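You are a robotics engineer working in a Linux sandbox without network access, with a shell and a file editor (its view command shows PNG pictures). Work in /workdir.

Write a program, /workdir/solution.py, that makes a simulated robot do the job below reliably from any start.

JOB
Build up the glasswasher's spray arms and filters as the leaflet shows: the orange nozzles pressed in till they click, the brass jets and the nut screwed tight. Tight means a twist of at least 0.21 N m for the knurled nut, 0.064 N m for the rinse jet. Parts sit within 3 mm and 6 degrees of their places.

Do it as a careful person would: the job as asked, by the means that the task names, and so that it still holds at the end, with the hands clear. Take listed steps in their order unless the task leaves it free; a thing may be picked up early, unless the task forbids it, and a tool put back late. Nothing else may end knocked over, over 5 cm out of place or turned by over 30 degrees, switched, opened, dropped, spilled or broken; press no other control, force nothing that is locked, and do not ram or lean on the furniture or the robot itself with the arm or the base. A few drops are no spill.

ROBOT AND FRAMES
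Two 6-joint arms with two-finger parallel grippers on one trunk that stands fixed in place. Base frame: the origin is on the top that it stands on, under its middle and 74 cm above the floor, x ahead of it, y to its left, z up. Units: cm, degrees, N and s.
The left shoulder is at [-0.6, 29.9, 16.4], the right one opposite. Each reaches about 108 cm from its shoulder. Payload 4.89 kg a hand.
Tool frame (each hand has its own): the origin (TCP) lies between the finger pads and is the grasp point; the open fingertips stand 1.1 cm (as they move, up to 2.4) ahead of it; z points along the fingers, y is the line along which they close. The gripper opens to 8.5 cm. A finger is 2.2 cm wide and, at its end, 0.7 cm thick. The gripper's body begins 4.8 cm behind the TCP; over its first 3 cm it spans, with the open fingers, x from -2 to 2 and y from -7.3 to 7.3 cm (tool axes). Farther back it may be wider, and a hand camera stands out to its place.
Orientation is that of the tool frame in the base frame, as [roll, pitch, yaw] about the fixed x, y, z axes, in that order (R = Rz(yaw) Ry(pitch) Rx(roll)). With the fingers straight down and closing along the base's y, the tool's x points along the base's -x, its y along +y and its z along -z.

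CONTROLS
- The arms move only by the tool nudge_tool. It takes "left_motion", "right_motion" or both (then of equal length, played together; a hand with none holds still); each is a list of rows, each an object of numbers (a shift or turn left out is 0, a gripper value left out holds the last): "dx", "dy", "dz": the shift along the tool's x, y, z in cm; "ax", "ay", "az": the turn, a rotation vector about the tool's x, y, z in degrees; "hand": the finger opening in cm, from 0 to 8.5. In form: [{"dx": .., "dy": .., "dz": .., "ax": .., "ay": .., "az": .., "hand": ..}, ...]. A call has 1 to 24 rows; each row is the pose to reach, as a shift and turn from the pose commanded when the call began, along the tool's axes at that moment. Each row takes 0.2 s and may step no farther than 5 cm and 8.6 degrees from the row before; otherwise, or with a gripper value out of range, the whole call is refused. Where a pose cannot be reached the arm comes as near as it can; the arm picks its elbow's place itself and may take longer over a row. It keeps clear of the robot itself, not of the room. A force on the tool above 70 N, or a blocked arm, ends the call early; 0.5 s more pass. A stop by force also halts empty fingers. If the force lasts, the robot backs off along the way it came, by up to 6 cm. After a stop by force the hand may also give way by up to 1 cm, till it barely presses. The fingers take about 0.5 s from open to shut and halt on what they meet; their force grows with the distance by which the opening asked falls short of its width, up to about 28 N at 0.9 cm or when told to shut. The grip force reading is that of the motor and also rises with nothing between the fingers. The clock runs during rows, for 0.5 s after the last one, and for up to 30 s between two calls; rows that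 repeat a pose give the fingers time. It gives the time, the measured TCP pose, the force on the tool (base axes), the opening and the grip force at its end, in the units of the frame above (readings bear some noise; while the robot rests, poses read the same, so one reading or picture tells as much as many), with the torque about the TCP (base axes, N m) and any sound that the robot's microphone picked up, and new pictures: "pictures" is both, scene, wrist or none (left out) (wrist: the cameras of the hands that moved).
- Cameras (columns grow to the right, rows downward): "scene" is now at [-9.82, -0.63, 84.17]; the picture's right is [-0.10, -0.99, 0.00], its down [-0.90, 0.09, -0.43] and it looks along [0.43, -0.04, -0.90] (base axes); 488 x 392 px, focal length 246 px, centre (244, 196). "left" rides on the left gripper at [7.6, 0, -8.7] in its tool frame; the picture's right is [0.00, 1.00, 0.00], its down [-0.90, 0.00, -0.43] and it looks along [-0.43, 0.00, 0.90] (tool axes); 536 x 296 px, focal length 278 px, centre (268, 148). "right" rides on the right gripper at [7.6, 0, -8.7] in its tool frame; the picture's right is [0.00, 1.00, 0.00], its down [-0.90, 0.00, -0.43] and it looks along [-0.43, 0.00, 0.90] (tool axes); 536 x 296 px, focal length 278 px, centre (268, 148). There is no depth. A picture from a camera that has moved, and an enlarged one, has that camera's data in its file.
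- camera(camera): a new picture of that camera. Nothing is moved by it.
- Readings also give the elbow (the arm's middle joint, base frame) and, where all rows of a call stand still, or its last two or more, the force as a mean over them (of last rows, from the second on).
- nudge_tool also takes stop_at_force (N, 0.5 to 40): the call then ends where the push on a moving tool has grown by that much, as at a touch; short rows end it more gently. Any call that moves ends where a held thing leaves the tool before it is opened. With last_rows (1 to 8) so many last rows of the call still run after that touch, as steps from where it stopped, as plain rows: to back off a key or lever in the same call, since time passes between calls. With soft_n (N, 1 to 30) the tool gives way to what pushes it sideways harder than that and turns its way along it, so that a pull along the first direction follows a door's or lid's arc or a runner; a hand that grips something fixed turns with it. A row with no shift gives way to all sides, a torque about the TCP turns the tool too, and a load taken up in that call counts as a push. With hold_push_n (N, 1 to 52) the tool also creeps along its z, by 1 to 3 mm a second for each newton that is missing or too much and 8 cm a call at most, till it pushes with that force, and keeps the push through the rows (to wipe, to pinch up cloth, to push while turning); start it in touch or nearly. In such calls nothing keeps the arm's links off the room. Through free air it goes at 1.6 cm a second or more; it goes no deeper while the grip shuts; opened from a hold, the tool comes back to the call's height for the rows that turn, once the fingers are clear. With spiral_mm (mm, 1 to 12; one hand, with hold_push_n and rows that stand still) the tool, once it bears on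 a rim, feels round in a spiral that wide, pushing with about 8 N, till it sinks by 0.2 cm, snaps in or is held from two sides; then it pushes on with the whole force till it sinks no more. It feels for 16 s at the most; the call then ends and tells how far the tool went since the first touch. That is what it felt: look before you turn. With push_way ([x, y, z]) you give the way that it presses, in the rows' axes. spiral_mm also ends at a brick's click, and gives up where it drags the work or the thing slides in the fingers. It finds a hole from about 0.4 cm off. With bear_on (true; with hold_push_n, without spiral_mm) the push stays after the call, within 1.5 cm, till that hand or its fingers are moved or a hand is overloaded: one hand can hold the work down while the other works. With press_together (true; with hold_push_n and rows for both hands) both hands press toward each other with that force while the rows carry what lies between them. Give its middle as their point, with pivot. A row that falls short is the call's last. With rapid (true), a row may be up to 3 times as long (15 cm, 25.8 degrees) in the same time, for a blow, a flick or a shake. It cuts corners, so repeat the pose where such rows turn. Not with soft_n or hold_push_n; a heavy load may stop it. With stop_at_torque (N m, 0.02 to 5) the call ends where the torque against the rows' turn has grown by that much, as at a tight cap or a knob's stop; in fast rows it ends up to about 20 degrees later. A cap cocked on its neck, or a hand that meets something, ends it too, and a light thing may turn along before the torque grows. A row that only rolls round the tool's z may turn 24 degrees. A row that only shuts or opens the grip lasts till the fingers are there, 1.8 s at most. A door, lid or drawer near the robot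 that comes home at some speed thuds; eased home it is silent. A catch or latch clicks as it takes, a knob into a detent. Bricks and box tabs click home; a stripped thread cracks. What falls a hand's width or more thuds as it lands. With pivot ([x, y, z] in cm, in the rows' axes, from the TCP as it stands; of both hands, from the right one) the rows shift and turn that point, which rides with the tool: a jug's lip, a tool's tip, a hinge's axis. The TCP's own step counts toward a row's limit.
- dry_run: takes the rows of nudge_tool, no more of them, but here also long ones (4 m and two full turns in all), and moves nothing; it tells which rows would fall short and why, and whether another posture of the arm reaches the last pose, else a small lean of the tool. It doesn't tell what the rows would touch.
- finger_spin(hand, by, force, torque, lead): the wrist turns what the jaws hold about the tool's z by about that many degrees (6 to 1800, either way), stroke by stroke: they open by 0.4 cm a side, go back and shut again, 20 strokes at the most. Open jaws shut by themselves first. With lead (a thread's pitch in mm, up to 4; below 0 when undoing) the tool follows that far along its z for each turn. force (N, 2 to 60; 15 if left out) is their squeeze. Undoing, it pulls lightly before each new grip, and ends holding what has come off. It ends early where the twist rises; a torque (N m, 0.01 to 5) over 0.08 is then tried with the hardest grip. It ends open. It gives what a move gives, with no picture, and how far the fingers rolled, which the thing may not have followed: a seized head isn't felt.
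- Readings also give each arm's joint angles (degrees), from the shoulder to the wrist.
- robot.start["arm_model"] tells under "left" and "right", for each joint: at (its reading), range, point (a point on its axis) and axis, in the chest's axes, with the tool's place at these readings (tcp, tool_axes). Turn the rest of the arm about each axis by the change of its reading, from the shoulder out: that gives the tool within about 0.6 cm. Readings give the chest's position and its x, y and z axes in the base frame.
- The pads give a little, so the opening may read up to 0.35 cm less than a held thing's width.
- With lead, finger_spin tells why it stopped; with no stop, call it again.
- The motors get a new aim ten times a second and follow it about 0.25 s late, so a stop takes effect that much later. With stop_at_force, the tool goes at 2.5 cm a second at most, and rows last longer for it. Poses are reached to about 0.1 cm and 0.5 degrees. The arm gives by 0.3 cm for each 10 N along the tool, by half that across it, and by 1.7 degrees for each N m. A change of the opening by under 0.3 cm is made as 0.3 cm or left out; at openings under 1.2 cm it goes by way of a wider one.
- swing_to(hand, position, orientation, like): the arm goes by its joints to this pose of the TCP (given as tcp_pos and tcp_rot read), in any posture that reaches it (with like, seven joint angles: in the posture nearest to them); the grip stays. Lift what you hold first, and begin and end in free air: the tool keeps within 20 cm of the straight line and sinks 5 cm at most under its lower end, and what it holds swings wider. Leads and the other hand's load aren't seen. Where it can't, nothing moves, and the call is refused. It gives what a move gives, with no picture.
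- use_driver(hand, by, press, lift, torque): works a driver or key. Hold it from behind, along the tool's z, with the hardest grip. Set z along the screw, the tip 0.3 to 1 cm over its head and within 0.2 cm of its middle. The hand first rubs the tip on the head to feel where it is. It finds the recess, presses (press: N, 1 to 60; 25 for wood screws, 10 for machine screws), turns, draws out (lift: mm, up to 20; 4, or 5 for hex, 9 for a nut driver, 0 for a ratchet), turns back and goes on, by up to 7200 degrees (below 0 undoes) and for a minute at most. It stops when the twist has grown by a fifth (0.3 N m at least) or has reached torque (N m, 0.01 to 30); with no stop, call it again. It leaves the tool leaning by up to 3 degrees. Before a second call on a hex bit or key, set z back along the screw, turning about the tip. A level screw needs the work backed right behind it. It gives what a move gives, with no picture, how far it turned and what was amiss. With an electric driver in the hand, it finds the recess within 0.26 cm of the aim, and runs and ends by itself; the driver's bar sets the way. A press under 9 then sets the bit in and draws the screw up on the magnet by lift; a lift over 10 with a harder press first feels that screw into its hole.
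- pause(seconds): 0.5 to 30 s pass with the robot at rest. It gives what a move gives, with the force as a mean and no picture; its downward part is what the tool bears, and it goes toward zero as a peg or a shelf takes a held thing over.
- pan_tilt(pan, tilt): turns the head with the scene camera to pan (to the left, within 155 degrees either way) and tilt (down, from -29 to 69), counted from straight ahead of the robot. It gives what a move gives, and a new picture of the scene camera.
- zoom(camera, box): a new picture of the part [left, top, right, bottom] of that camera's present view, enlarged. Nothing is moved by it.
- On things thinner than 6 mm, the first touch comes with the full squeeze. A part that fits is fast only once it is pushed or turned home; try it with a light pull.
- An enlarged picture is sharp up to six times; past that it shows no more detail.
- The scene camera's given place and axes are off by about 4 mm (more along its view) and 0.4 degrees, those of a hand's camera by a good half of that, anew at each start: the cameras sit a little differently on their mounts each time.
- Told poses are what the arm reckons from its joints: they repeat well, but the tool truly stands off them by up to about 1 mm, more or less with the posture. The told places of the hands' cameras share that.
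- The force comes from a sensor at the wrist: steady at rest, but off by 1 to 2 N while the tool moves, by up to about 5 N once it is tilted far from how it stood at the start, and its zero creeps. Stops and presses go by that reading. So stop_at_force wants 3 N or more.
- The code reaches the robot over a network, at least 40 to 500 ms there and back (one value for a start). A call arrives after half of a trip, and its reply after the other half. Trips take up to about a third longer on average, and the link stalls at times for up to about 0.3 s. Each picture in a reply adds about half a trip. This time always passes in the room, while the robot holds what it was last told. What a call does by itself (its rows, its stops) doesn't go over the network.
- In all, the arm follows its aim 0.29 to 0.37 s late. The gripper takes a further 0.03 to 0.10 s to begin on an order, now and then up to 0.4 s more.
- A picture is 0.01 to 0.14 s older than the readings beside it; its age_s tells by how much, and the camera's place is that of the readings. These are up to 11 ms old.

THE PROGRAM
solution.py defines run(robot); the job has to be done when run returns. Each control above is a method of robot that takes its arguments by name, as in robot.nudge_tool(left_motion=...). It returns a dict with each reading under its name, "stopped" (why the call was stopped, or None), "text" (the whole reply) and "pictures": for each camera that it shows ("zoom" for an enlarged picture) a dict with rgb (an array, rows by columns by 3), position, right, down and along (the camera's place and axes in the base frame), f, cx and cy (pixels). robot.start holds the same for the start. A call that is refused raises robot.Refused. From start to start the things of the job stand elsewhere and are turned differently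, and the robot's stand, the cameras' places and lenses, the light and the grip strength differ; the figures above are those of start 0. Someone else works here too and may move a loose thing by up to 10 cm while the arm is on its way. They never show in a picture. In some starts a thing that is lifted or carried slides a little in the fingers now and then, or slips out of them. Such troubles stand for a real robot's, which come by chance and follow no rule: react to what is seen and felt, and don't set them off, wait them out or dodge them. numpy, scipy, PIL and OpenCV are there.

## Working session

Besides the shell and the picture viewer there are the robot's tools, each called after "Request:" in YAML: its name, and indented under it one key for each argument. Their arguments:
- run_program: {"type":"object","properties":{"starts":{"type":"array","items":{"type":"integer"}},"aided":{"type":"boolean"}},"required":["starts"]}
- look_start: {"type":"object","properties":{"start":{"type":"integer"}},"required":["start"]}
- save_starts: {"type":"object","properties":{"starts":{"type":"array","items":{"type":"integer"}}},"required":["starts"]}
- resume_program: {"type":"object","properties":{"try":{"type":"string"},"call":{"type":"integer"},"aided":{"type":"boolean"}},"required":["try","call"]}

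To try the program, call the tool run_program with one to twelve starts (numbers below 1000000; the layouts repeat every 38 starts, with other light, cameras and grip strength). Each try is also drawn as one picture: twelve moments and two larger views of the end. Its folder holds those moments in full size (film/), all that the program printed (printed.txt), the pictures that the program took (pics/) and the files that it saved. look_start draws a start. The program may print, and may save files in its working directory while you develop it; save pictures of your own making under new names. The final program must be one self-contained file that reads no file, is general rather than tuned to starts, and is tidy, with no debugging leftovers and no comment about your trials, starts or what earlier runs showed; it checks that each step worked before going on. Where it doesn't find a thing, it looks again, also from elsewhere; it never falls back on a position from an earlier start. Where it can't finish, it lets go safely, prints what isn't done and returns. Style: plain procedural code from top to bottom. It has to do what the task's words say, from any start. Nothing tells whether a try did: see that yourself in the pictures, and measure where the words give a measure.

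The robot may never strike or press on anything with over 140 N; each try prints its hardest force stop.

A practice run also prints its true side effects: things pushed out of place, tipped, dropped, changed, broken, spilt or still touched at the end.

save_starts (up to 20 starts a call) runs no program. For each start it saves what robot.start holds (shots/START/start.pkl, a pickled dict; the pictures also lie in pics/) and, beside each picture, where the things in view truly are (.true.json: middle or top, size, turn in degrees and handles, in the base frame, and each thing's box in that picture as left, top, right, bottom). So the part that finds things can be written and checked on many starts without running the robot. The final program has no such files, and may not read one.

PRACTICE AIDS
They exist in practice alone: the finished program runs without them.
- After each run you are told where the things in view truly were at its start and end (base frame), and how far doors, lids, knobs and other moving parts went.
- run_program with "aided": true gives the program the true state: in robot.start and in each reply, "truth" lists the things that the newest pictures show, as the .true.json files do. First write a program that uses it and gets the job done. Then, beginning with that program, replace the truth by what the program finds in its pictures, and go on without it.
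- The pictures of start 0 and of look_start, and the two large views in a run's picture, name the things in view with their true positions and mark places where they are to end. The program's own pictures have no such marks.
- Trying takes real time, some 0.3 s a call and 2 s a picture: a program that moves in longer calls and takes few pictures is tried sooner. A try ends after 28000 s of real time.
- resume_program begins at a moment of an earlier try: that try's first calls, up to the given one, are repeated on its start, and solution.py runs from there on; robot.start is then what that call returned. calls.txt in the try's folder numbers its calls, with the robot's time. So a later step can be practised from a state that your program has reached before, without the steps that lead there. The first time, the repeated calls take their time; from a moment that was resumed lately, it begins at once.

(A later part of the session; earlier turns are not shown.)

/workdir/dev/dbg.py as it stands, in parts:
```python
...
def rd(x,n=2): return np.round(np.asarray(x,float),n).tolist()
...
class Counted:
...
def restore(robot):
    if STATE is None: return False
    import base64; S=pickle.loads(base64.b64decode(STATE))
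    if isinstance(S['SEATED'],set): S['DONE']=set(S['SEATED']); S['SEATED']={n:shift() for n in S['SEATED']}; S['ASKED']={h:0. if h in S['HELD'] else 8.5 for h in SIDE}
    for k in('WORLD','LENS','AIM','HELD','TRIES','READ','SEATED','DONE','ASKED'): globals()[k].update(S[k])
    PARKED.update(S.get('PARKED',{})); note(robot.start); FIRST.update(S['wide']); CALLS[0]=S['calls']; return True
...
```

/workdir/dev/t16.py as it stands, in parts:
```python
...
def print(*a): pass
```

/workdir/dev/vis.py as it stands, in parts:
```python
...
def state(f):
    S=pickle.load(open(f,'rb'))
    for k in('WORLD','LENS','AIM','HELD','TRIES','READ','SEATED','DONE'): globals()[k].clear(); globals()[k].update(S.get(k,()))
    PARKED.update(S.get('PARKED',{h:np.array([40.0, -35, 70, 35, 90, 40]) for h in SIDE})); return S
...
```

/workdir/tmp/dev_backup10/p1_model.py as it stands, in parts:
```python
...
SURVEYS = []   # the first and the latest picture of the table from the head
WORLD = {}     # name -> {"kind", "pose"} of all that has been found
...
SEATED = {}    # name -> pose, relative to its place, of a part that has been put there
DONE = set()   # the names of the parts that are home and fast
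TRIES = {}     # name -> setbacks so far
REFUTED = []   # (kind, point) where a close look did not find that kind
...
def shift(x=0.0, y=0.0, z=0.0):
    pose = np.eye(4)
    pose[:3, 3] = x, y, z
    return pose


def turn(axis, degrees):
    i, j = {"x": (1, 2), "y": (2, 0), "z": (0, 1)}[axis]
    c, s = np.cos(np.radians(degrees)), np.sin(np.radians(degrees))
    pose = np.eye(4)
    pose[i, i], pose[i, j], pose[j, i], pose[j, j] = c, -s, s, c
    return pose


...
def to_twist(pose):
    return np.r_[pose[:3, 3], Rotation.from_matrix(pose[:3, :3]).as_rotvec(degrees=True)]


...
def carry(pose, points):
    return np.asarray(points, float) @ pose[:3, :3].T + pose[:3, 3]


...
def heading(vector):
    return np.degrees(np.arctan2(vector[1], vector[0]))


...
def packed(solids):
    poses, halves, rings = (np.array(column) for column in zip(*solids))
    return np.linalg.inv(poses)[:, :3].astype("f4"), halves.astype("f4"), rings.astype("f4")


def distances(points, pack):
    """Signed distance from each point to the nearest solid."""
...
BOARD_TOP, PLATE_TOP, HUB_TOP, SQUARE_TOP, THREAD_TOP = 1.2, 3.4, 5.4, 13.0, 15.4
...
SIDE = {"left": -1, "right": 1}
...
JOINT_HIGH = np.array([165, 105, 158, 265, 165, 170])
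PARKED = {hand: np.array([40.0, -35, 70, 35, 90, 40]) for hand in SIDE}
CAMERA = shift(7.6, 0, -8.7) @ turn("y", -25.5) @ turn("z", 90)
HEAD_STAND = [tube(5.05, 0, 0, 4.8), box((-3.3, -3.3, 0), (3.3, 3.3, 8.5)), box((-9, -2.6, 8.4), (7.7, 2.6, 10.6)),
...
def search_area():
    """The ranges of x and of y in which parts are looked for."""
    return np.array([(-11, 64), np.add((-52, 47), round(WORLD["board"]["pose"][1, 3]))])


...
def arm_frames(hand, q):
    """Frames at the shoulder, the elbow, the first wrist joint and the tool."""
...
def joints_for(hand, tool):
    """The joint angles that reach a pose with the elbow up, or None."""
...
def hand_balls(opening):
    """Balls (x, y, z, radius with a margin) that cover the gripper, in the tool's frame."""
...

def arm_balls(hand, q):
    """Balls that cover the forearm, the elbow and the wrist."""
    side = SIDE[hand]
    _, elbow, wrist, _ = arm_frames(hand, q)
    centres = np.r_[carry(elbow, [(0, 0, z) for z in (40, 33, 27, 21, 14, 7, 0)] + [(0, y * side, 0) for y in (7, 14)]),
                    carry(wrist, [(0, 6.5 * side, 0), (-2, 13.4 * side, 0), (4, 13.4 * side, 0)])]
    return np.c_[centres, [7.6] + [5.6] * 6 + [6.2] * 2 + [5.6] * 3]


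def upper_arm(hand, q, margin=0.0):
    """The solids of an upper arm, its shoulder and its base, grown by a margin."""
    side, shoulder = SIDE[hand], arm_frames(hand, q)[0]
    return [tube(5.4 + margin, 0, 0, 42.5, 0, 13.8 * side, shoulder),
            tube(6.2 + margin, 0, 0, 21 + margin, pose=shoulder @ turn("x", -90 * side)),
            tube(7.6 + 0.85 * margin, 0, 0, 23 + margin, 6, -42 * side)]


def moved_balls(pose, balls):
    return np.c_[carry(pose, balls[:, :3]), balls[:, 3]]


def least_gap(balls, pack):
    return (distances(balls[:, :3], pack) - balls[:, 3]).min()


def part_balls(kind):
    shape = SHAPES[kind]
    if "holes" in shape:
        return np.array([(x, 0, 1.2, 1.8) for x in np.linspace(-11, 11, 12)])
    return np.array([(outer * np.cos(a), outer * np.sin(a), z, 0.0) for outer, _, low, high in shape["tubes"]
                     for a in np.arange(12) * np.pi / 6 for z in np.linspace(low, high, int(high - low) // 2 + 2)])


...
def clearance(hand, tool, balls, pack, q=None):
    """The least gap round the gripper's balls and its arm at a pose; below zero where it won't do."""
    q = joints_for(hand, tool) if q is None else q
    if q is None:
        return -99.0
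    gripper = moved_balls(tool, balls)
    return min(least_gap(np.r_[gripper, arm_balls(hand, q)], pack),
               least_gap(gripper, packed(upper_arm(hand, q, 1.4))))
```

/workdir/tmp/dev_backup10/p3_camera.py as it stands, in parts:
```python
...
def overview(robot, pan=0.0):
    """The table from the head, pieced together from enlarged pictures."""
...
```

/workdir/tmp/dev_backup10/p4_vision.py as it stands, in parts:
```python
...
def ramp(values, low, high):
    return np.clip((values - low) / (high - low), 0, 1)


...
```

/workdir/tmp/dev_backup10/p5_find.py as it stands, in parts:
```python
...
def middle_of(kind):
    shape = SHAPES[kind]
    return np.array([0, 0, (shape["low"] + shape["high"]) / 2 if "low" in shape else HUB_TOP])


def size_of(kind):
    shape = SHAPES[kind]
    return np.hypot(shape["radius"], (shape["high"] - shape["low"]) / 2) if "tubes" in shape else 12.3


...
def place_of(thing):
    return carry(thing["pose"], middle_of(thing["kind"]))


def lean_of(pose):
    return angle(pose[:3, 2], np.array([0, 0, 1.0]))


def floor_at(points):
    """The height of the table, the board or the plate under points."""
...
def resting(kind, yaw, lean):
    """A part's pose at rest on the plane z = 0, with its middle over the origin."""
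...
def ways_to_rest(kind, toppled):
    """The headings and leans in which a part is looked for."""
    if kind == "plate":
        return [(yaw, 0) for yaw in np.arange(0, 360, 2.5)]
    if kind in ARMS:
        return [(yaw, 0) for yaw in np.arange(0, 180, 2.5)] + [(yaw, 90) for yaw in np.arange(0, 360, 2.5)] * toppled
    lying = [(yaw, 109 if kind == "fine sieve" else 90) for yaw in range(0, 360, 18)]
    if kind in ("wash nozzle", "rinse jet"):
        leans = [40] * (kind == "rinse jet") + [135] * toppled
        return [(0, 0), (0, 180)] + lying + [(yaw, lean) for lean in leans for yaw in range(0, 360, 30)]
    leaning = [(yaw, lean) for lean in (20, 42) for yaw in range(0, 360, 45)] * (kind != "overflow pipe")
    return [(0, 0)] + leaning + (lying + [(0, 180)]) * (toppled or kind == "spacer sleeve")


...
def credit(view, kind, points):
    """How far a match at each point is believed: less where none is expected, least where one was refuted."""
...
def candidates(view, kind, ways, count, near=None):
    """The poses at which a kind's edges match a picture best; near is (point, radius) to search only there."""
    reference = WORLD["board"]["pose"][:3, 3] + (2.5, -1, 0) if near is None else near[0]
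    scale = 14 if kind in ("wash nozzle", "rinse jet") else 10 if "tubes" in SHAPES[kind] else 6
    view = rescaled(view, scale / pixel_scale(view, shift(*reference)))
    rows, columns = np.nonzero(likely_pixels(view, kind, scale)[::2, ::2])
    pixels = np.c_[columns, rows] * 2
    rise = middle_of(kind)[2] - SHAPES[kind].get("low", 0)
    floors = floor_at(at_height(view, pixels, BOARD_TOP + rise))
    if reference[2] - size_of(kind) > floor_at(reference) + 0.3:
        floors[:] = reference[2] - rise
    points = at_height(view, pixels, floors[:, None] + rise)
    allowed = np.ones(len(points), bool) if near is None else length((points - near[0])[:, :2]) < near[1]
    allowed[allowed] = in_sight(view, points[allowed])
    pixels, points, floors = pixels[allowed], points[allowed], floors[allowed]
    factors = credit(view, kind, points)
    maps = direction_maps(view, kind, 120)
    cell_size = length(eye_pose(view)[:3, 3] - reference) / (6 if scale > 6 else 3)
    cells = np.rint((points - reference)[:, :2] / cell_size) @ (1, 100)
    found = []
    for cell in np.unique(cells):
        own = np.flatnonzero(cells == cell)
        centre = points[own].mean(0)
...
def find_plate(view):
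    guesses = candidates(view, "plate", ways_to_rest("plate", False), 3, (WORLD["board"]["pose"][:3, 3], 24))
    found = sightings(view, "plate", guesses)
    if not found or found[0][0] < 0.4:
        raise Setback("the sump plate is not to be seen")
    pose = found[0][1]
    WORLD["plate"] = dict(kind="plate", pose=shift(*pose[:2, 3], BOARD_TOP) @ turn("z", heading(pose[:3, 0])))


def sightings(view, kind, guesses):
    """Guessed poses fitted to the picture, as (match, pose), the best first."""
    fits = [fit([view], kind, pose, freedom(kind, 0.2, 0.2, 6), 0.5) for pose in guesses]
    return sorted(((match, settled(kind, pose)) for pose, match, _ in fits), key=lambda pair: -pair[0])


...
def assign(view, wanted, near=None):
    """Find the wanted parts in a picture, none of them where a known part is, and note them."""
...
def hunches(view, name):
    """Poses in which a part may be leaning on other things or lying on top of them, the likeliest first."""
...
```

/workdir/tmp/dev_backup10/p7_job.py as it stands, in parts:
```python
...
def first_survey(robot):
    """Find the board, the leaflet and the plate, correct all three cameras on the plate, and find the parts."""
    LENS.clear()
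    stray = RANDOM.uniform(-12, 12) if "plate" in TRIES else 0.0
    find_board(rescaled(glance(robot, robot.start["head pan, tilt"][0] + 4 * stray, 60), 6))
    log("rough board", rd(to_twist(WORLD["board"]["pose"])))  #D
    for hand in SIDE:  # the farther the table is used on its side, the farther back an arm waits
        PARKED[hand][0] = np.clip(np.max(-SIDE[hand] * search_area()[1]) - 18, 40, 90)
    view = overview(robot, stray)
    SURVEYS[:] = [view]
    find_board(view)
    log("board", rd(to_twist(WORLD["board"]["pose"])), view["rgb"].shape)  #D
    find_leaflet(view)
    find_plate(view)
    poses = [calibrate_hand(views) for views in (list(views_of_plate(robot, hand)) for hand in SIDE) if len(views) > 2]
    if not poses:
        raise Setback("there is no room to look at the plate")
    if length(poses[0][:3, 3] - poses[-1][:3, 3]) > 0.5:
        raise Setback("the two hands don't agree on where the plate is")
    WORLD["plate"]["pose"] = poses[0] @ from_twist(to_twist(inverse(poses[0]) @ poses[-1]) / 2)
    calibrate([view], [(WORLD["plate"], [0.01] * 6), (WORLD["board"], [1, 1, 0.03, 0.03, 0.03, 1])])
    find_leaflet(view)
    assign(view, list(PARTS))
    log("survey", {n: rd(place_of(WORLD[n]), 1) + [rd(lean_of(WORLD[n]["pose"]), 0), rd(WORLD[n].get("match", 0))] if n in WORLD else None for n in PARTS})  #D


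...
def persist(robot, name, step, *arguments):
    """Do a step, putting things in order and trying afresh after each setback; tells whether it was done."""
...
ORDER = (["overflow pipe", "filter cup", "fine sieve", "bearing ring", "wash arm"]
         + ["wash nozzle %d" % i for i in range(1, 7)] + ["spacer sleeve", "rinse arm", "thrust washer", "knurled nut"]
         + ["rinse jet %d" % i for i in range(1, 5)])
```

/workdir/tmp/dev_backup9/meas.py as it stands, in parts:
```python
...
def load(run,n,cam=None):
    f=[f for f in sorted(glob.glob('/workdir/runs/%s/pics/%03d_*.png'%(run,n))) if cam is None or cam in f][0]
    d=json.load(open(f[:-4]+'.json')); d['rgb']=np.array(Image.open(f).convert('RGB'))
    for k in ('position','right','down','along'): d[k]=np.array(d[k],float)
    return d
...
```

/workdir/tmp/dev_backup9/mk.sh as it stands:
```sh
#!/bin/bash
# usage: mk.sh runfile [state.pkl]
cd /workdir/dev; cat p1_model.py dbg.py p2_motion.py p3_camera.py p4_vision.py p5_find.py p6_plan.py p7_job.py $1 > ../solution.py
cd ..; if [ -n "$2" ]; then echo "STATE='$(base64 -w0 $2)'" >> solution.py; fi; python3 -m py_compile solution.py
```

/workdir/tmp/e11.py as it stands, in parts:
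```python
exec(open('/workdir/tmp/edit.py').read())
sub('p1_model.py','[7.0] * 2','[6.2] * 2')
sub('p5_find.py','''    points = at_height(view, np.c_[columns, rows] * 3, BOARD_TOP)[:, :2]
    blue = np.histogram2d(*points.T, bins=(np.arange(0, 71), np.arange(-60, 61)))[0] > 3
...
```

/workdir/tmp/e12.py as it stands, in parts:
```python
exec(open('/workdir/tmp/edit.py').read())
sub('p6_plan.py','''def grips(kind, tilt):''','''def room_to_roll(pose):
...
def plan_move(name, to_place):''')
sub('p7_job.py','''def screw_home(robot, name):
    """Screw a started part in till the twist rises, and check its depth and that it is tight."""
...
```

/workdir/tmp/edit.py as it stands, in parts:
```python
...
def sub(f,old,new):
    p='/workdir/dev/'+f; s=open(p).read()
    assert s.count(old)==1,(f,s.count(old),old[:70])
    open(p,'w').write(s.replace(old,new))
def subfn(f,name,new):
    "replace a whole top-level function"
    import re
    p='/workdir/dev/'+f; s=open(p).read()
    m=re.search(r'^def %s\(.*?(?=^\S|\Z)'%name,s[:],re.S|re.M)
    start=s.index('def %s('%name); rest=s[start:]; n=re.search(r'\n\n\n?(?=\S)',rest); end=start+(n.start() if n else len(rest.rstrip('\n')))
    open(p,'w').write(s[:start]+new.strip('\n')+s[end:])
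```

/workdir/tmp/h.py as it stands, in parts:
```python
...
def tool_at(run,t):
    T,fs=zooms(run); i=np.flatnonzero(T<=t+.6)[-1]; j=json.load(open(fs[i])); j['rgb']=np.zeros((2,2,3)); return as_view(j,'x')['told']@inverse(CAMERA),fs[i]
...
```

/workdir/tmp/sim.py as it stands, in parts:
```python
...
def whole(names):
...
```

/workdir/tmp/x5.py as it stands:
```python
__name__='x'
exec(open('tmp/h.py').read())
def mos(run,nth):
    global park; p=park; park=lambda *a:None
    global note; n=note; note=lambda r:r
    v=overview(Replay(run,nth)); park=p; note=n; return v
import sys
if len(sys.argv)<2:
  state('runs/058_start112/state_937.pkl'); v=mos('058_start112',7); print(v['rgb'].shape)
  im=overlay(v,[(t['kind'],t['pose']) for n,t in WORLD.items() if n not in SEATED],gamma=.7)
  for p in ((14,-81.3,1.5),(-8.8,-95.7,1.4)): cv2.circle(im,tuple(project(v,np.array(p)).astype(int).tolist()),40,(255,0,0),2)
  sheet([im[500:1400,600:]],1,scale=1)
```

View /workdir/tmp/m.png

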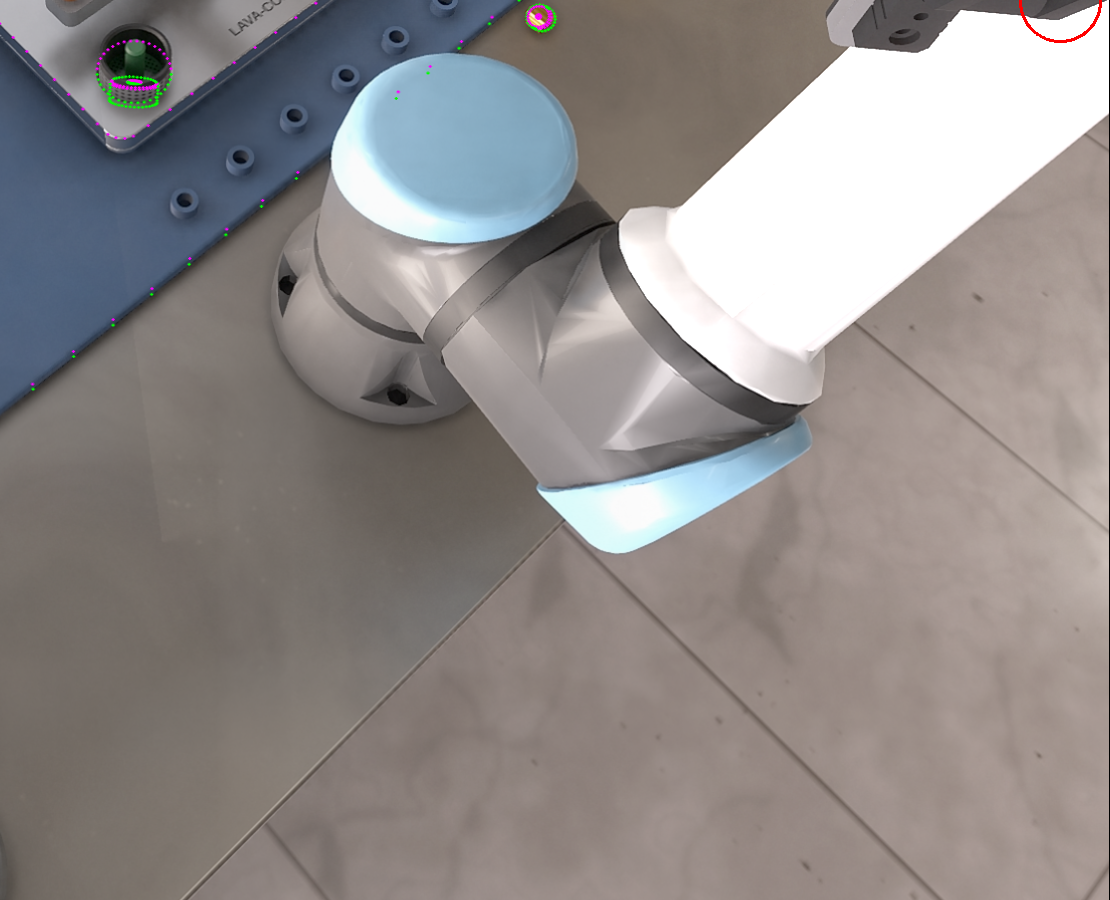

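```bash
cd /workdir; sed -i 's/im\[500:1400,600:\]/im[100:600,900:]/; s/,1,scale=1)/,1,scale=1.4)/' tmp/x5.py; python tmp/x5.py
```

```text
(1542, 1710, 3)
```

View /workdir/tmp/m.png

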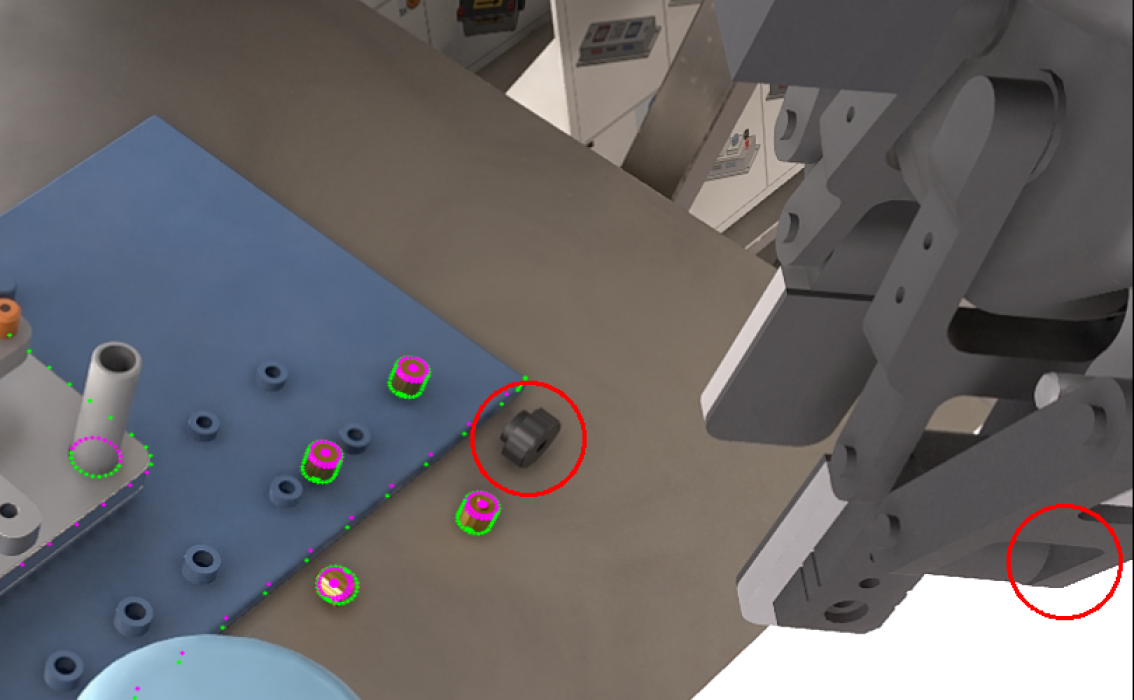

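```bash
cd /workdir; cat > tmp/x6.py <<'EOF'
import sys; sys.argv+=['x']
exec(open('tmp/x5.py').read())
for run,st in (('058_start112',937),('058_start74',901)):
  state('runs/%s/state_%d.pkl'%(run,st)); 
  n=7 if run.endswith('112') else 6
  v=mos(run,n); TRIES['knurled nut']=1
  g=candidates(v,'knurled nut',ways_to_rest('knurled nut',True),16)
  for m,p in sightings(v,'knurled nut',g): 
    pl=carry(p,middle_of('knurled nut')); print(rd(m),rd(pl,1),rd(lean_of(p),0),rd(credit(v,'knurled nut',pl[None])))
  g=candidates(v,'knurled nut',ways_to_rest('knurled nut',True),6,(np.array([14,-81.3,1.5]),2))
  print('near'); S=sightings(v,'knurled nut',g)
  for m,p in S: 
    pl=carry(p,middle_of('knurled nut')); print(rd(m),rd(pl,1),rd(lean_of(p),0),rd(heading(p[:3,2]),0),rd(credit(v,'knurled nut',pl[None])))
  # shoulder housing against the rinse arm
  if run.endswith('112'):
    for q0 in range(-130,-60,10):
      q=np.array([q0,20,100,120,90,0]); pts=moved_balls(WORLD['rinse arm']['pose'],part_balls('rinse arm')); print(q0,rd(least_gap(pts,packed(upper_arm('right',q)))))
EOF
python tmp/x6.py
```

```text
0.8 [31.1, -48.3, 5.7] 52.0 [1.0]
0.74 [27.3, -40.3, 6.2] 84.0 [1.0]
0.73 [-0.9, -97.9, 1.4] 48.0 [1.0]
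0.73 [29.7, -38.8, 6.2] 90.0 [1.0]
0.72 [27.9, -40.5, 5.5] 180.0 [1.0]
0.71 [29.3, -39.2, 6.2] 90.0 [1.0]
0.69 [26.8, -39.6, 5.5] 180.0 [1.0]
0.69 [14.0, -81.2, 1.6] 90.0 [1.0]
0.68 [8.2, -91.2, 1.6] 90.0 [1.0]
0.67 [8.6, -92.9, 1.6] 90.0 [1.0]
0.67 [13.8, -81.4, 1.5] 39.0 [1.0]
0.67 [28.6, -39.2, 5.8] 26.0 [1.0]
0.64 [14.1, -82.1, 1.0] 180.0 [1.0]
0.61 [27.1, -40.1, 6.1] 43.0 [1.0]
0.61 [29.2, -39.8, 5.5] 174.0 [1.0]
0.57 [-1.7, -84.3, 1.0] 180.0 [1.0]
near
0.84 [14.2, -81.4, 1.5] 104.0 -162.0 [1.0]
0.69 [14.0, -81.2, 1.6] 90.0 -126.0 [1.0]
0.67 [13.8, -81.1, 1.6] 90.0 -51.0 [1.0]
0.67 [13.8, -81.3, 1.5] 38.0 96.0 [1.0]
0.65 [14.1, -82.2, 1.0] 180.0 180.0 [1.0]
0.59 [13.7, -81.3, 1.3] 21.0 72.0 [1.0]
-130 -2.05
-120 -4.33
-110 -4.83
-100 -3.21
-90 -0.36
-80 2.22
-70 4.57
0.87 [34.0, -70.3, 2.6] 43.0 [1.0]
0.84 [34.2, -70.7, 2.1] 180.0 [1.0]
0.81 [31.1, -47.3, 6.0] 52.0 [1.0]
0.78 [33.3, -69.4, 2.8] 90.0 [1.0]
0.78 [7.2, -99.0, 1.6] 90.0 [1.0]
0.78 [-2.3, -99.8, 1.4] 47.0 [1.0]
0.77 [33.6, -69.7, 2.8] 90.0 [1.0]
0.77 [27.7, -40.3, 5.6] 180.0 [1.0]
0.75 [33.5, -69.7, 2.5] 19.0 [1.0]
0.75 [-9.8, -96.3, 1.3] 52.0 [1.0]
0.71 [6.6, -96.0, 1.6] 90.0 [1.0]
0.68 [13.9, -82.1, 1.0] 180.0 [1.0]
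0.67 [29.1, -39.8, 5.4] 173.0 [1.0]
0.63 [29.1, -39.4, 6.2] 36.0 [1.0]
0.62 [-2.6, -85.8, 1.0] 180.0 [1.0]
0.59 [-7.5, -2.4, 1.6] 90.0 [1.0]
near
0.72 [13.5, -81.1, 1.6] 90.0 -39.0 [1.0]
0.71 [13.7, -81.1, 1.6] 90.0 -127.0 [1.0]
0.68 [13.9, -82.1, 1.0] 180.0 180.0 [1.0]
0.64 [13.5, -81.0, 1.6] 90.0 -74.0 [1.0]
0.64 [13.6, -81.3, 1.5] 44.0 89.0 [1.0]
0.6 [13.7, -82.3, 1.4] 44.0 -87.0 [1.0]
```

```bash
cd /workdir; python - <<'EOF'
import json,glob
for d in sorted(glob.glob('shots/*'),key=lambda d:int(d.split('/')[1])):
    for f in glob.glob(d+'/pics/*.true.json'):
        T=json.load(open(f)); T=T if isinstance(T,list) else T.get('things',T)
        for t in T:
            if t['name']=='knurled nut' and t.get('tilt',0)>5: print(d,f.split('/')[-1],{k:v for k,v in t.items() if k!='box'})
EOF
cat > tmp/e13.py <<'EOF'
exec(open('/workdir/tmp/edit.py').read())
sub('p7_job.py','''    for hand in SIDE:  # the farther the table is used on its side, the farther back an arm waits
        PARKED[hand][0] = np.clip(np.max(-SIDE[hand] * search_area()[1]) - 18, 40, 90)
''','''    for hand in SIDE:  # the farther the table is used on its side, the farther back and up an arm waits
        share = ramp(np.max(-SIDE[hand] * search_area()[1]), 58, 101)
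        PARKED[hand] = AT_REST + share * np.array([43, 15, -30, -15, 0, 0])
''')
sub('p1_model.py','''PARKED = {hand: np.array([40.0, -35, 70, 35, 90, 40]) for hand in SIDE}
''','''AT_REST = np.array([40.0, -35, 70, 35, 90, 40])
PARKED = {hand: AT_REST for hand in SIDE}
''')
subfn('p1_model.py','arm_balls','''def arm_balls(hand, q):
    """Balls that cover an arm from its shoulder's housing to its wrist."""
    side = SIDE[hand]
    shoulder, elbow, wrist, _ = arm_frames(hand, q)
    housing = [(0, y * side, 0) for y in (9, 12, 15, 16.5)] + [(0, 13.8 * side, z) for z in (5, 10, 16, 23)]
    centres = np.r_[carry(elbow, [(0, 0, z) for z in (40, 33, 27, 21, 14, 7, 0)] + [(0, y * side, 0) for y in (7, 14)]),
                    carry(wrist, [(0, 6.5 * side, 0), (-2, 13.4 * side, 0), (4, 13.4 * side, 0)]),
                    carry(shoulder, housing)]
    return np.c_[centres, [7.6] + [5.6] * 6 + [6.2] * 2 + [5.6] * 3 + [6.8] * 4 + [6.2] * 4]
''')
EOF
python tmp/e13.py; git diff 2>/dev/null | head -1; grep -n "def arm_balls" -A10 dev/p1_model.py
```

```text
shots/7 000_scene.true.json {'name': 'knurled nut', 'centre': [15.3, -21.4, 1.2], 'size': [3.2, 3.2, 1.9], 'yaw': 50.0, 'tilt': 17, 'foot_top_z': [-0.4, 2.8]}
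shots/7 000_right.true.json {'name': 'knurled nut', 'centre': [15.3, -21.4, 1.2], 'size': [3.2, 3.2, 1.9], 'yaw': 50.0, 'tilt': 17, 'foot_top_z': [-0.4, 2.8]}
shots/7 000_left.true.json {'name': 'knurled nut', 'centre': [15.3, -21.4, 1.2], 'size': [3.2, 3.2, 1.9], 'yaw': 50.0, 'tilt': 17, 'foot_top_z': [-0.4, 2.8]}
shots/14 000_scene.true.json {'name': 'knurled nut', 'centre': [15.1, -22.9, 1.2], 'size': [3.2, 3.2, 1.9], 'yaw': -163.0, 'tilt': 16, 'foot_top_z': [-0.3, 2.6]}
shots/14 000_right.true.json {'name': 'knurled nut', 'centre': [15.1, -22.9, 1.2], 'size': [3.2, 3.2, 1.9], 'yaw': -163.0, 'tilt': 16, 'foot_top_z': [-0.3, 2.6]}
shots/14 000_left.true.json {'name': 'knurled nut', 'centre': [15.1, -22.9, 1.2], 'size': [3.2, 3.2, 1.9], 'yaw': -163.0, 'tilt': 16, 'foot_top_z': [-0.3, 2.6]}
shots/18 000_scene.true.json {'name': 'knurled nut', 'centre': [15.3, -24.0, 1.2], 'size': [3.2, 3.2, 1.9], 'yaw': -141.0, 'tilt': 17, 'foot_top_z': [-0.4, 2.7]}
shots/18 000_right.true.json {'name': 'knurled nut', 'centre': [15.3, -24.0, 1.2], 'size': [3.2, 3.2, 1.9], 'yaw': -141.0, 'tilt': 17, 'foot_top_z': [-0.4, 2.7]}
shots/18 000_left.true.json {'name': 'knurled nut', 'centre': [15.3, -24.0, 1.2], 'size': [3.2, 3.2, 1.9], 'yaw': -141.0, 'tilt': 17, 'foot_top_z': [-0.4, 2.7]}
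shots/74 000_scene.true.json {'name': 'knurled nut', 'centre': [14.0, -81.3, 1.5], 'size': [3.2, 3.2, 1.9], 'yaw': -90.0, 'tilt': 90, 'foot_top_z': [-0.4, 3.5]}
shots/74 000_right.true.json {'name': 'knurled nut', 'centre': [14.0, -81.3, 1.5], 'size': [3.2, 3.2, 1.9], 'yaw': -90.0, 'tilt': 90, 'foot_top_z': [-0.4, 3.5]}
shots/74 000_left.true.json {'name': 'knurled nut', 'centre': [14.0, -81.3, 1.5], 'size': [3.2, 3.2, 1.9], 'yaw': -90.0, 'tilt': 90, 'foot_top_z': [-0.4, 3.5]}
shots/112 000_scene.true.json {'name': 'knurled nut', 'centre': [14.1, -81.3, 1.5], 'size': [3.2, 3.2, 1.9], 'yaw': -90.0, 'tilt': 90, 'foot_top_z': [-0.4, 3.5]}
shots/112 000_right.true.json {'name': 'knurled nut', 'centre': [14.1, -81.3, 1.5], 'size': [3.2, 3.2, 1.9], 'yaw': -90.0, 'tilt': 90, 'foot_top_z': [-0.4, 3.5]}
shots/112 000_left.true.json {'name': 'knurled nut', 'centre': [14.1, -81.3, 1.5], 'size': [3.2, 3.2, 1.9], 'yaw': -90.0, 'tilt': 90, 'foot_top_z': [-0.4, 3.5]}
shots/150 000_scene.true.json {'name': 'knurled nut', 'centre': [14.1, -81.3, 1.5], 'size': [3.2, 3.2, 1.9], 'yaw': -90.0, 'tilt': 90, 'foot_top_z': [-0.4, 3.5]}
shots/150 000_right.true.json {'name': 'knurled nut', 'centre': [14.1, -81.3, 1.5], 'size': [3.2, 3.2, 1.9], 'yaw': -90.0, 'tilt': 90, 'foot_top_z': [-0.4, 3.5]}
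shots/150 000_left.true.json {'name': 'knurled nut', 'centre': [14.1, -81.3, 1.5], 'size': [3.2, 3.2, 1.9], 'yaw': -90.0, 'tilt': 90, 'foot_top_z': [-0.4, 3.5]}
311:def arm_balls(hand, q):
312-    """Balls that cover an arm from its shoulder's housing to its wrist."""
313-    side = SIDE[hand]
314-    shoulder, elbow, wrist, _ = arm_frames(hand, q)
315-    housing = [(0, y * side, 0) for y in (9, 12, 15, 16.5)] + [(0, 13.8 * side, z) for z in (5, 10, 16, 23)]
316-    centres = np.r_[carry(elbow, [(0, 0, z) for z in (40, 33, 27, 21, 14, 7, 0)] + [(0, y * side, 0) for y in (7, 14)]),
317-                    carry(wrist, [(0, 6.5 * side, 0), (-2, 13.4 * side, 0), (4, 13.4 * side, 0)]),
318-                    carry(shoulder, housing)]
319-    return np.c_[centres, [7.6] + [5.6] * 6 + [6.2] * 2 + [5.6] * 3 + [6.8] * 4 + [6.2] * 4]
320-
321-
```

```bash
cd /workdir; cat > tmp/x6.py <<'EOF'
import sys,time; sys.argv+=['x']
exec(open('tmp/x5.py').read())
old=in_sight
def in_sight(view,points): return old(view,points)&~((points[:,0]<10)&(points[:,1]<-82))
N='knurled nut'
for run,st,n in (('058_start112',937,7),('058_start74',901,8)):
  state('runs/%s/state_%d.pkl'%(run,st)); REFUTED.clear()
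  v=mos(run,n); TRIES[N]=1
  for k in range(4):
    assign(v,[N]); print(run,N in WORLD and (rd(place_of(WORLD[N])),rd(lean_of(WORLD[N]['pose'])),rd(WORLD[N]['match'])))
    if N not in WORLD: break
    REFUTED.append((N,place_of(WORLD[N])))
  REFUTED.clear(); WORLD.pop(N,None); t=time.time()
  print([(rd(carry(p,middle_of(N)),1),rd(lean_of(p),0)) for p in hunches(v,N)[:6]],time.time()-t)
EOF
python tmp/x6.py; ls runs/058_start74/pics/*scene.png | wc -l
```

```text
058_start112 ([10.11, -99.38, 1.56], 90.0, 0.56)
058_start112 ([25.9, -37.94, 5.74], 55.39, 0.68)
058_start112 ([13.64, -81.28, 1.56], 90.0, 0.67)
058_start112 ([29.67, -38.76, 6.15], 90.0, 0.56)
[([26.7, -39.6, 8.4], 79.0), ([30.7, -46.9, 8.4], 136.0), ([30.5, -47.0, 7.2], 49.0), ([28.0, -38.9, 7.3], 123.0), ([27.4, -37.8, 6.9], 144.0), ([26.0, -38.7, 7.4], 140.0)] 19.416583776474
058_start74 ([-2.38, -99.57, 1.17], 48.83, 0.69)
058_start74 ([13.95, -81.31, 1.5], 100.61, 0.62)
058_start74 ([24.87, -46.31, 5.85], 52.35, 0.72)
058_start74 ([22.85, -46.54, 6.15], 93.21, 0.61)
[([31.0, -52.2, 10.3], 48.0), ([13.6, -81.1, 1.7], 129.0), ([23.8, -44.7, 6.0], 138.0), ([31.6, -53.4, 10.1], 128.0), ([24.7, -46.2, 6.0], 55.0), ([28.6, -51.5, 6.6], 57.0)] 17.781391143798828
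19
```

```bash
cd /workdir; cat > tmp/e14.py <<'EOF'
exec(open('/workdir/tmp/edit.py').read())
sub('p5_find.py','''    if reference[2] - size_of(kind) > floor_at(reference) + 0.3:
        floors[:] = reference[2] - rise
''','''    if kind == "plate":
        floors[:] = BOARD_TOP
    elif reference[2] - size_of(kind) > floor_at(reference) + 0.3:
        floors[:] = reference[2] - rise
''')
sub('p5_find.py','''    allowed[allowed] = in_sight(view, points[allowed])
''','''    allowed[allowed] = kind == "plate" or in_sight(view, points[allowed])
''')
EOF
python tmp/e14.py; cat > tmp/x7.py <<'EOF'
import sys,time; sys.argv+=['x']
exec(open('tmp/x5.py').read())
for run,st,n in (('058_start112',937,9),('058_start74',901,12),('058_start74',901,16),('058_start112',937,7)):
  state('runs/%s/state_%d.pkl'%(run,st)); v=mos(run,n); t=time.time()
  g=candidates(v, "plate", ways_to_rest("plate", False), 3, (WORLD["board"]["pose"][:3, 3], 24))
  print([(rd(m),rd(to_twist(p),1)) for m,p in sightings(v,'plate',g)],time.time()-t)
EOF
python tmp/x7.py; cat > tmp/r2.py <<'EOF'
import sys; sys.argv=sys.argv+['x']
exec(open('tmp/sim.py').read())
state('runs/058_start112/state_937.pkl')
PARKED['right']=AT_REST+np.array([43,15,-30,-15,0,0])
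WORLD['knurled nut']=dict(kind='knurled nut',pose=shift(14,-81.3,0)@resting('knurled nut',180,90))
whole(ORDER[-5:])
EOF
python tmp/r2.py
```

```text
[(0.55, [30.9, -52.6, 1.3, -3.0, 1.7, 16.4]), (0.36, [32.0, -51.4, 1.2, 1.1, -0.2, 50.6]), (0.34, [26.2, -62.6, 1.2, 0.2, 2.0, -112.1])] 4.484292507171631
[(0.52, [31.5, -52.9, 1.3, 0.1, 0.0, -163.3]), (0.4, [26.8, -63.0, 1.1, -1.6, -0.2, -55.7]), (0.34, [30.1, -48.3, 1.2, -0.2, -0.2, 16.1])] 4.334311246871948
[(0.5, [31.5, -52.9, 1.3, 0.1, -0.1, -163.3]), (0.4, [26.8, -63.1, 1.2, -1.6, -0.7, -55.4]), (0.34, [30.2, -48.0, 1.2, 1.6, 0.2, -85.1])] 4.384845733642578
[(0.64, [33.6, -49.1, 1.0, -0.3, -0.2, -0.2]), (0.42, [34.7, -49.9, 1.1, 1.7, 0.9, 1.8]), (0.34, [30.2, -52.3, 1.3, 2.4, -0.5, -21.9])] 4.648648023605347
      view right 4.01
knurled nut [14.0, -81.0, 2.0] right [30.0, -93.0, 2.0] lean 90.0 slant 15.0 15.0 cost 14.3 t 4.0
knurled nut [30.0, -92.0, 2.0] right [30.0, -92.0, 0.0] lean 0.0 slant 30.0 60.0 cost 2.1 t 0.0
knurled nut [30.0, -92.0, 1.0] right final lean 0.0 slant 0.0 0.0 cost 0.5 t 0.0
      rolls
rinse jet 1 [21.0, -79.0, 2.0] right final lean 0.0 slant 0.0 0.0 cost 1.3 t 0.0
      rolls
rinse jet 2 [20.0, -71.0, 2.0] right [30.0, -77.0, 2.0] lean 0.0 slant 10.0 10.0 cost 0.9 t 1.0
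rinse jet 2 [30.0, -77.0, 2.0] right final lean 0.0 slant 0.0 0.0 cost 1.0 t 0.0
      rolls
      view right 4.04
rinse jet 3 [14.0, -66.0, 1.0] right [30.0, -77.0, 2.0] lean 38.0 slant 15.0 15.0 cost 15.5 t 3.0
rinse jet 3 [30.0, -77.0, 2.0] right final lean 0.0 slant 18.0 20.0 cost 2.7 t 1.0
      stroke right 13 4.51 20.0
       [-40.0, -41.0, 143.0, 95.0, 109.0, -70.0] [-63.0, -37.0, 138.0, 81.0, 93.0, -10.0]
      view right 4.17
rinse jet 4 [13.0, -76.0, 1.0] right [30.0, -77.0, 2.0] lean 0.0 slant 20.0 20.0 cost 1.3 t 1.0
rinse jet 4 [30.0, -77.0, 2.0] right final lean 0.0 slant 0.0 0.0 cost 1.0 t 0.0
      rolls
```

```bash
cd /workdir; cat > tmp/e15.py <<'EOF'
exec(open('/workdir/tmp/edit.py').read())
sub('p5_find.py','''    pose = found[0][1]
    WORLD["plate"] = dict(kind="plate", pose=shift(*pose[:2, 3], BOARD_TOP) @ turn("z", heading(pose[:3, 0])))
''','''    pose = found[0][1]
    if SEATED and pose[:3, 0] @ WORLD["plate"]["pose"][:3, 0] < 0:  # laden, it looks much the same both ways round
        pose = pose @ turn("z", 180)
    WORLD["plate"] = dict(kind="plate", pose=shift(*pose[:2, 3], BOARD_TOP) @ turn("z", heading(pose[:3, 0])))
''')
EOF
python tmp/e15.py; grep -E "short by \[" runs/058_start74/log.txt; cat > tmp/r3.py <<'EOF'
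import sys; sys.argv=sys.argv+['x']
exec(open('tmp/sim.py').read())
def rep(tool,op):
    q=joints_for('right',tool); hb=hand_balls(op); g=moved_balls(tool,hb); ab=arm_balls('right',q)[:12]; out=[]
    for nm,s in zip(('upper','housing','base'),upper_arm('right',q)):
        d=distances(g[:,:3],packed([s]))-g[:,3]; e=distances(ab[:,:3],packed([s]))-ab[:,3]; e[3:9]=99
        out.append((nm,rd(d.min(),1),rd(hb[d.argmin()],1),'arm',rd(e.min(),1),int(e.argmin())))
    print(rd(q,0),rd(tool[:3,3],1)); [print('     ',o) for o in out]
for run,t,d,op in (('058_start112',843,4.27,2.5),('058_start112',1407,4.3,2.5),('058_start112',1481,3.9,3.5),('058_start74',1168,4.2,2.5),('058_start74',1243,4,3.5)):
    tool,f=tool_at(run,t); rep(tool@shift(z=d),op)
tool,f=tool_at('058_start74',1408); rep(tool@shift(z=5),2.3); rep(shift(z=1.3)@tool@shift(z=5),2.3)
tool,f=tool_at('058_start112',1566); rep(tool@shift(z=5),2.3); rep(shift(z=3)@tool@shift(z=5),2.3)
EOF
python tmp/r3.py
```

```text
[904]   short by [-0.03, -0.08, -1.18, 0.17, -0.21, -0.28] [1.3, 3.9, -4.0]
[1170]   short by [0.03, 0.0, -0.5, 0.12, 0.08, -0.08] [2.4, -1.8, -2.8]
[1245]   short by [0.04, -0.0, -1.0, 0.17, 0.1, 0.13] [0.0, 3.1, -1.9]
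[48.0, -13.0, 155.0, 113.0, 122.0, -43.0] [14.4, -31.6, 4.0]
      ('upper', 9.3, [0.0, 5.0, -7.8, 2.2], 'arm', 4.1, 10)
      ('housing', 4.8, [7.9, 0.0, -10.3, 3.0], 'arm', 4.3, 0)
      ('base', 2.4, [1.1, 2.6, 1.7, 0.0], 'arm', 0.6, 0)
[48.0, -13.0, 155.0, 113.0, 122.0, -43.0] [14.4, -31.6, 4.0]
      ('upper', 9.4, [0.0, 5.0, -7.8, 2.2], 'arm', 4.1, 10)
      ('housing', 4.8, [7.9, 0.0, -10.3, 3.0], 'arm', 4.2, 0)
      ('base', 2.5, [1.1, 2.6, 1.7, 0.0], 'arm', 0.6, 0)
[-7.0, -26.0, 156.0, 101.0, 98.0, 166.0] [16.0, -33.1, 3.7]
      ('upper', 4.7, [-4.1, -0.6, -11.4, 2.2], 'arm', 4.1, 10)
      ('housing', 1.8, [-4.1, -0.6, -9.8, 2.2], 'arm', 3.9, 0)
      ('base', 2.7, [-1.1, 2.4, 2.3, 0.0], 'arm', 0.1, 0)
[49.0, -13.0, 155.0, 113.0, 121.0, -43.0] [14.2, -31.4, 4.1]
      ('upper', 9.4, [0.0, 5.0, -7.8, 2.2], 'arm', 4.3, 10)
      ('housing', 4.9, [7.9, 0.0, -10.3, 3.0], 'arm', 4.5, 0)
      ('base', 2.6, [1.1, 2.6, 1.7, 0.0], 'arm', 0.8, 0)
[-6.0, -25.0, 155.0, 101.0, 98.0, 166.0] [16.0, -32.8, 3.7]
      ('upper', 4.7, [-4.1, -0.6, -11.4, 2.2], 'arm', 4.1, 10)
      ('housing', 1.9, [-4.1, -0.6, -9.8, 2.2], 'arm', 3.9, 0)
      ('base', 2.9, [-1.1, 2.4, 2.3, 0.0], 'arm', 0.1, 0)
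[-1.0, -4.0, 149.0, 100.0, 100.0, -10.0] [15.5, -32.9, 2.7]
      ('upper', 3.6, [7.9, 0.0, -10.3, 3.0], 'arm', 7.7, 10)
      ('housing', 2.0, [7.9, 0.0, -10.3, 3.0], 'arm', 8.1, 0)
      ('base', 2.4, [1.1, -1.8, 2.4, 0.0], 'arm', 4.9, 0)
[-1.0, -7.0, 148.0, 96.0, 100.0, -10.0] [15.5, -32.9, 4.0]
      ('upper', 3.5, [7.9, 0.0, -10.3, 3.0], 'arm', 8.3, 10)
      ('housing', 2.0, [7.9, 0.0, -10.3, 3.0], 'arm', 8.7, 0)
      ('base', 2.4, [1.1, -1.8, 2.4, 0.0], 'arm', 5.3, 0)
[-0.0, 3.0, 146.0, 98.0, 100.0, -8.0] [15.8, -33.0, 2.4]
      ('upper', 5.3, [7.9, 0.0, -10.3, 3.0], 'arm', 9.4, 2)
      ('housing', 3.9, [7.9, 0.0, -10.3, 3.0], 'arm', 10.3, 0)
      ('base', 2.5, [1.1, -1.8, 2.4, 0.0], 'arm', 7.6, 0)
[-0.0, -3.0, 144.0, 90.0, 100.0, -8.0] [15.8, -33.0, 5.4]
      ('upper', 5.3, [7.9, 0.0, -10.3, 3.0], 'arm', 9.9, 2)
      ('housing', 4.0, [7.9, 0.0, -10.3, 3.0], 'arm', 11.5, 0)
      ('base', 2.5, [1.1, -1.8, 2.4, 0.0], 'arm', 8.2, 0)
```

```bash
cd /workdir; cat > tmp/e16.py <<'EOF'
exec(open('/workdir/tmp/edit.py').read())
sub('p1_model.py','''    gripper = moved_balls(tool, balls)
    return min(least_gap(np.r_[gripper, arm_balls(hand, q)], pack),
               least_gap(gripper, packed(upper_arm(hand, q, 1.4))))
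''','''    gripper, arm = moved_balls(tool, balls), arm_balls(hand, q)
    return min(least_gap(np.r_[gripper, arm], pack),
               least_gap(np.r_[gripper, arm[:1]], packed(upper_arm(hand, q, 1.4))))
''')
sub('p1_model.py','''"""Balls that cover an arm from its shoulder's housing to its wrist."""''','''"""Balls that cover an arm; the first is at the end of the forearm."""''')
EOF
python tmp/e16.py; cat dev/t15.py; cat > dev/t17.py <<'EOF'


def run(robot):
    robot = Counted(robot)
    restore(robot)
    PARKED['right'] = AT_REST + np.array([43, 15, -30, -15, 0, 0])
    SURVEYS[:] = [overview(robot)]
    for name in ORDER:
        if name not in DONE and not persist(robot, name, fit_part, name):
            persist(robot, "plate", free_hands)
    checked = len(DONE) == len(ORDER) and persist(robot, "review", review)
    persist(robot, "plate", finish)
    print([name for name in ORDER if name not in DONE], checked, TRIES)
EOF
dev/mk.sh t17.py runs/058_start112/state_937.pkl
```

```text
def run(robot):
    robot = Counted(robot); restore(robot)
    for h in SIDE: resync(h); ASKED[h] = opening_now(h)
    WORLD.pop("rinse jet 3"); TRIES["rinse jet 3"] = 1
    free_hands(robot); SURVEYS[:] = [overview(robot)]; survey_again(robot)
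    for name in ORDER[-2:]:
        ok = persist(robot, name, fit_part, name)
        log("RESULT", name, ok, TRIES)
        if not ok: persist(robot, "plate", free_hands)
    if len(DONE) == len(ORDER): log("REVIEW", persist(robot, "review", review), len(DONE))
    persist(robot, "plate", finish)
def print(*a): pass
```

Request:
resume_program:
  try: "058_start112"
  call: 937
  aided: true

```text
start 112: the program ran to its end; ended at 4278 s after 714 calls; force stops 0; side effects: none; picture: runs/059_start112/film.png
truly, at the start (base frame, cm): sump plate middle [33.3, -49.0, 8.9], turned -90.0 degrees; filter cup middle [39.9, -73.7, 3.1], turned 110.0 degrees; fine sieve middle [47.3, -81.7, 2.1], turned -35.0 degrees; overflow pipe middle [39.5, -66.8, 5.7], turned -90.0 degrees; bearing ring middle [16.4, -91.0, 0.5], turned 95.0 degrees; wash arm middle [30.5, -28.5, 2.4], turned 0.0 degrees; spacer sleeve middle [33.8, -70.0, 2.3], turned -4.0 degrees; rinse arm middle [34.6, -21.6, 2.2], turned -175.0 degrees; thrust washer middle [33.8, -86.3, 1.4], turned 179.0 degrees; knurled nut middle [14.1, -81.3, 1.5], turned -90.0 degrees; tart middle [38.4, -6.7, 1.4], turned 15.0 degrees; tart middle [38.4, 1.6, 1.4], turned -42.0 degrees; tart middle [30.0, -6.7, 1.4], turned -99.0 degrees; tart middle [30.0, 1.6, 1.4], turned -156.0 degrees; baking tray middle [30.0, -2.6, 0.4], turned 90.0 degrees; tart middle [21.6, -6.7, 1.4], turned 147.0 degrees
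truly, at the end (base frame, cm): sump plate middle [33.1, -49.5, 8.9], turned -88.0 degrees; filter cup middle [27.5, -40.2, 4.9], turned 157.0 degrees; fine sieve middle [27.6, -40.1, 5.5], turned 27.0 degrees; overflow pipe middle [27.0, -61.3, 7.5], turned -103.0 degrees; wash arm middle [33.1, -49.5, 8.8], turned -88.0 degrees; spacer sleeve middle [33.1, -49.4, 11.1], turned 13.0 degrees; rinse arm middle [33.1, -49.5, 13.2], turned -175.0 degrees; thrust washer middle [33.1, -49.4, 14.6], turned 66.0 degrees; knurled nut middle [33.1, -49.5, 16.1], turned -150.0 degrees; wash nozzle middle [33.5, -60.2, 9.5], turned -25.0 degrees; wash nozzle middle [33.3, -54.0, 9.5], turned -40.0 degrees; wash nozzle middle [33.4, -57.1, 9.5], turned -170.0 degrees; wash nozzle middle [32.7, -38.8, 9.5], turned 88.0 degrees; wash nozzle middle [32.8, -41.9, 9.5], turned -65.0 degrees; wash nozzle middle [32.9, -45.0, 9.5], turned -39.0 degrees; rinse jet middle [43.5, -48.6, 14.0], turned -139.0 degrees
knurled nut: the knurled nut is not where it was
knurled nut: the knurled nut is not where it was
knurled nut: the knurled nut is not where it was
knurled nut: tight at 0.34 N m
rinse jet 1: tight at 0.09 N m
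rinse jet 2: tight at 0.10 N m
rinse jet 3: the rinse jet slipped from the fingers
rinse jet 3: no free way for the right arm
rinse jet 3: no free way for the right arm
rinse jet 3: no free way for the right arm
rinse jet 3: no free way for the right arm
rinse jet 3: no free way for the right arm
rinse jet 3: no free way for the right arm
rinse jet 3: no free way for the right arm
rinse jet 3: no free way for the right arm
rinse jet 3: no free way for the right arm
rinse jet 3: no free way for the right arm
rinse jet 3: no free way for the right arm
rinse jet 4: tight at 0.11 N m
['rinse jet 3'] False {'wash nozzle 3': 1, 'wash nozzle 4': 1, 'wash nozzle 5': 3, 'knurled nut': 3, 'rinse jet 3': 12}
```

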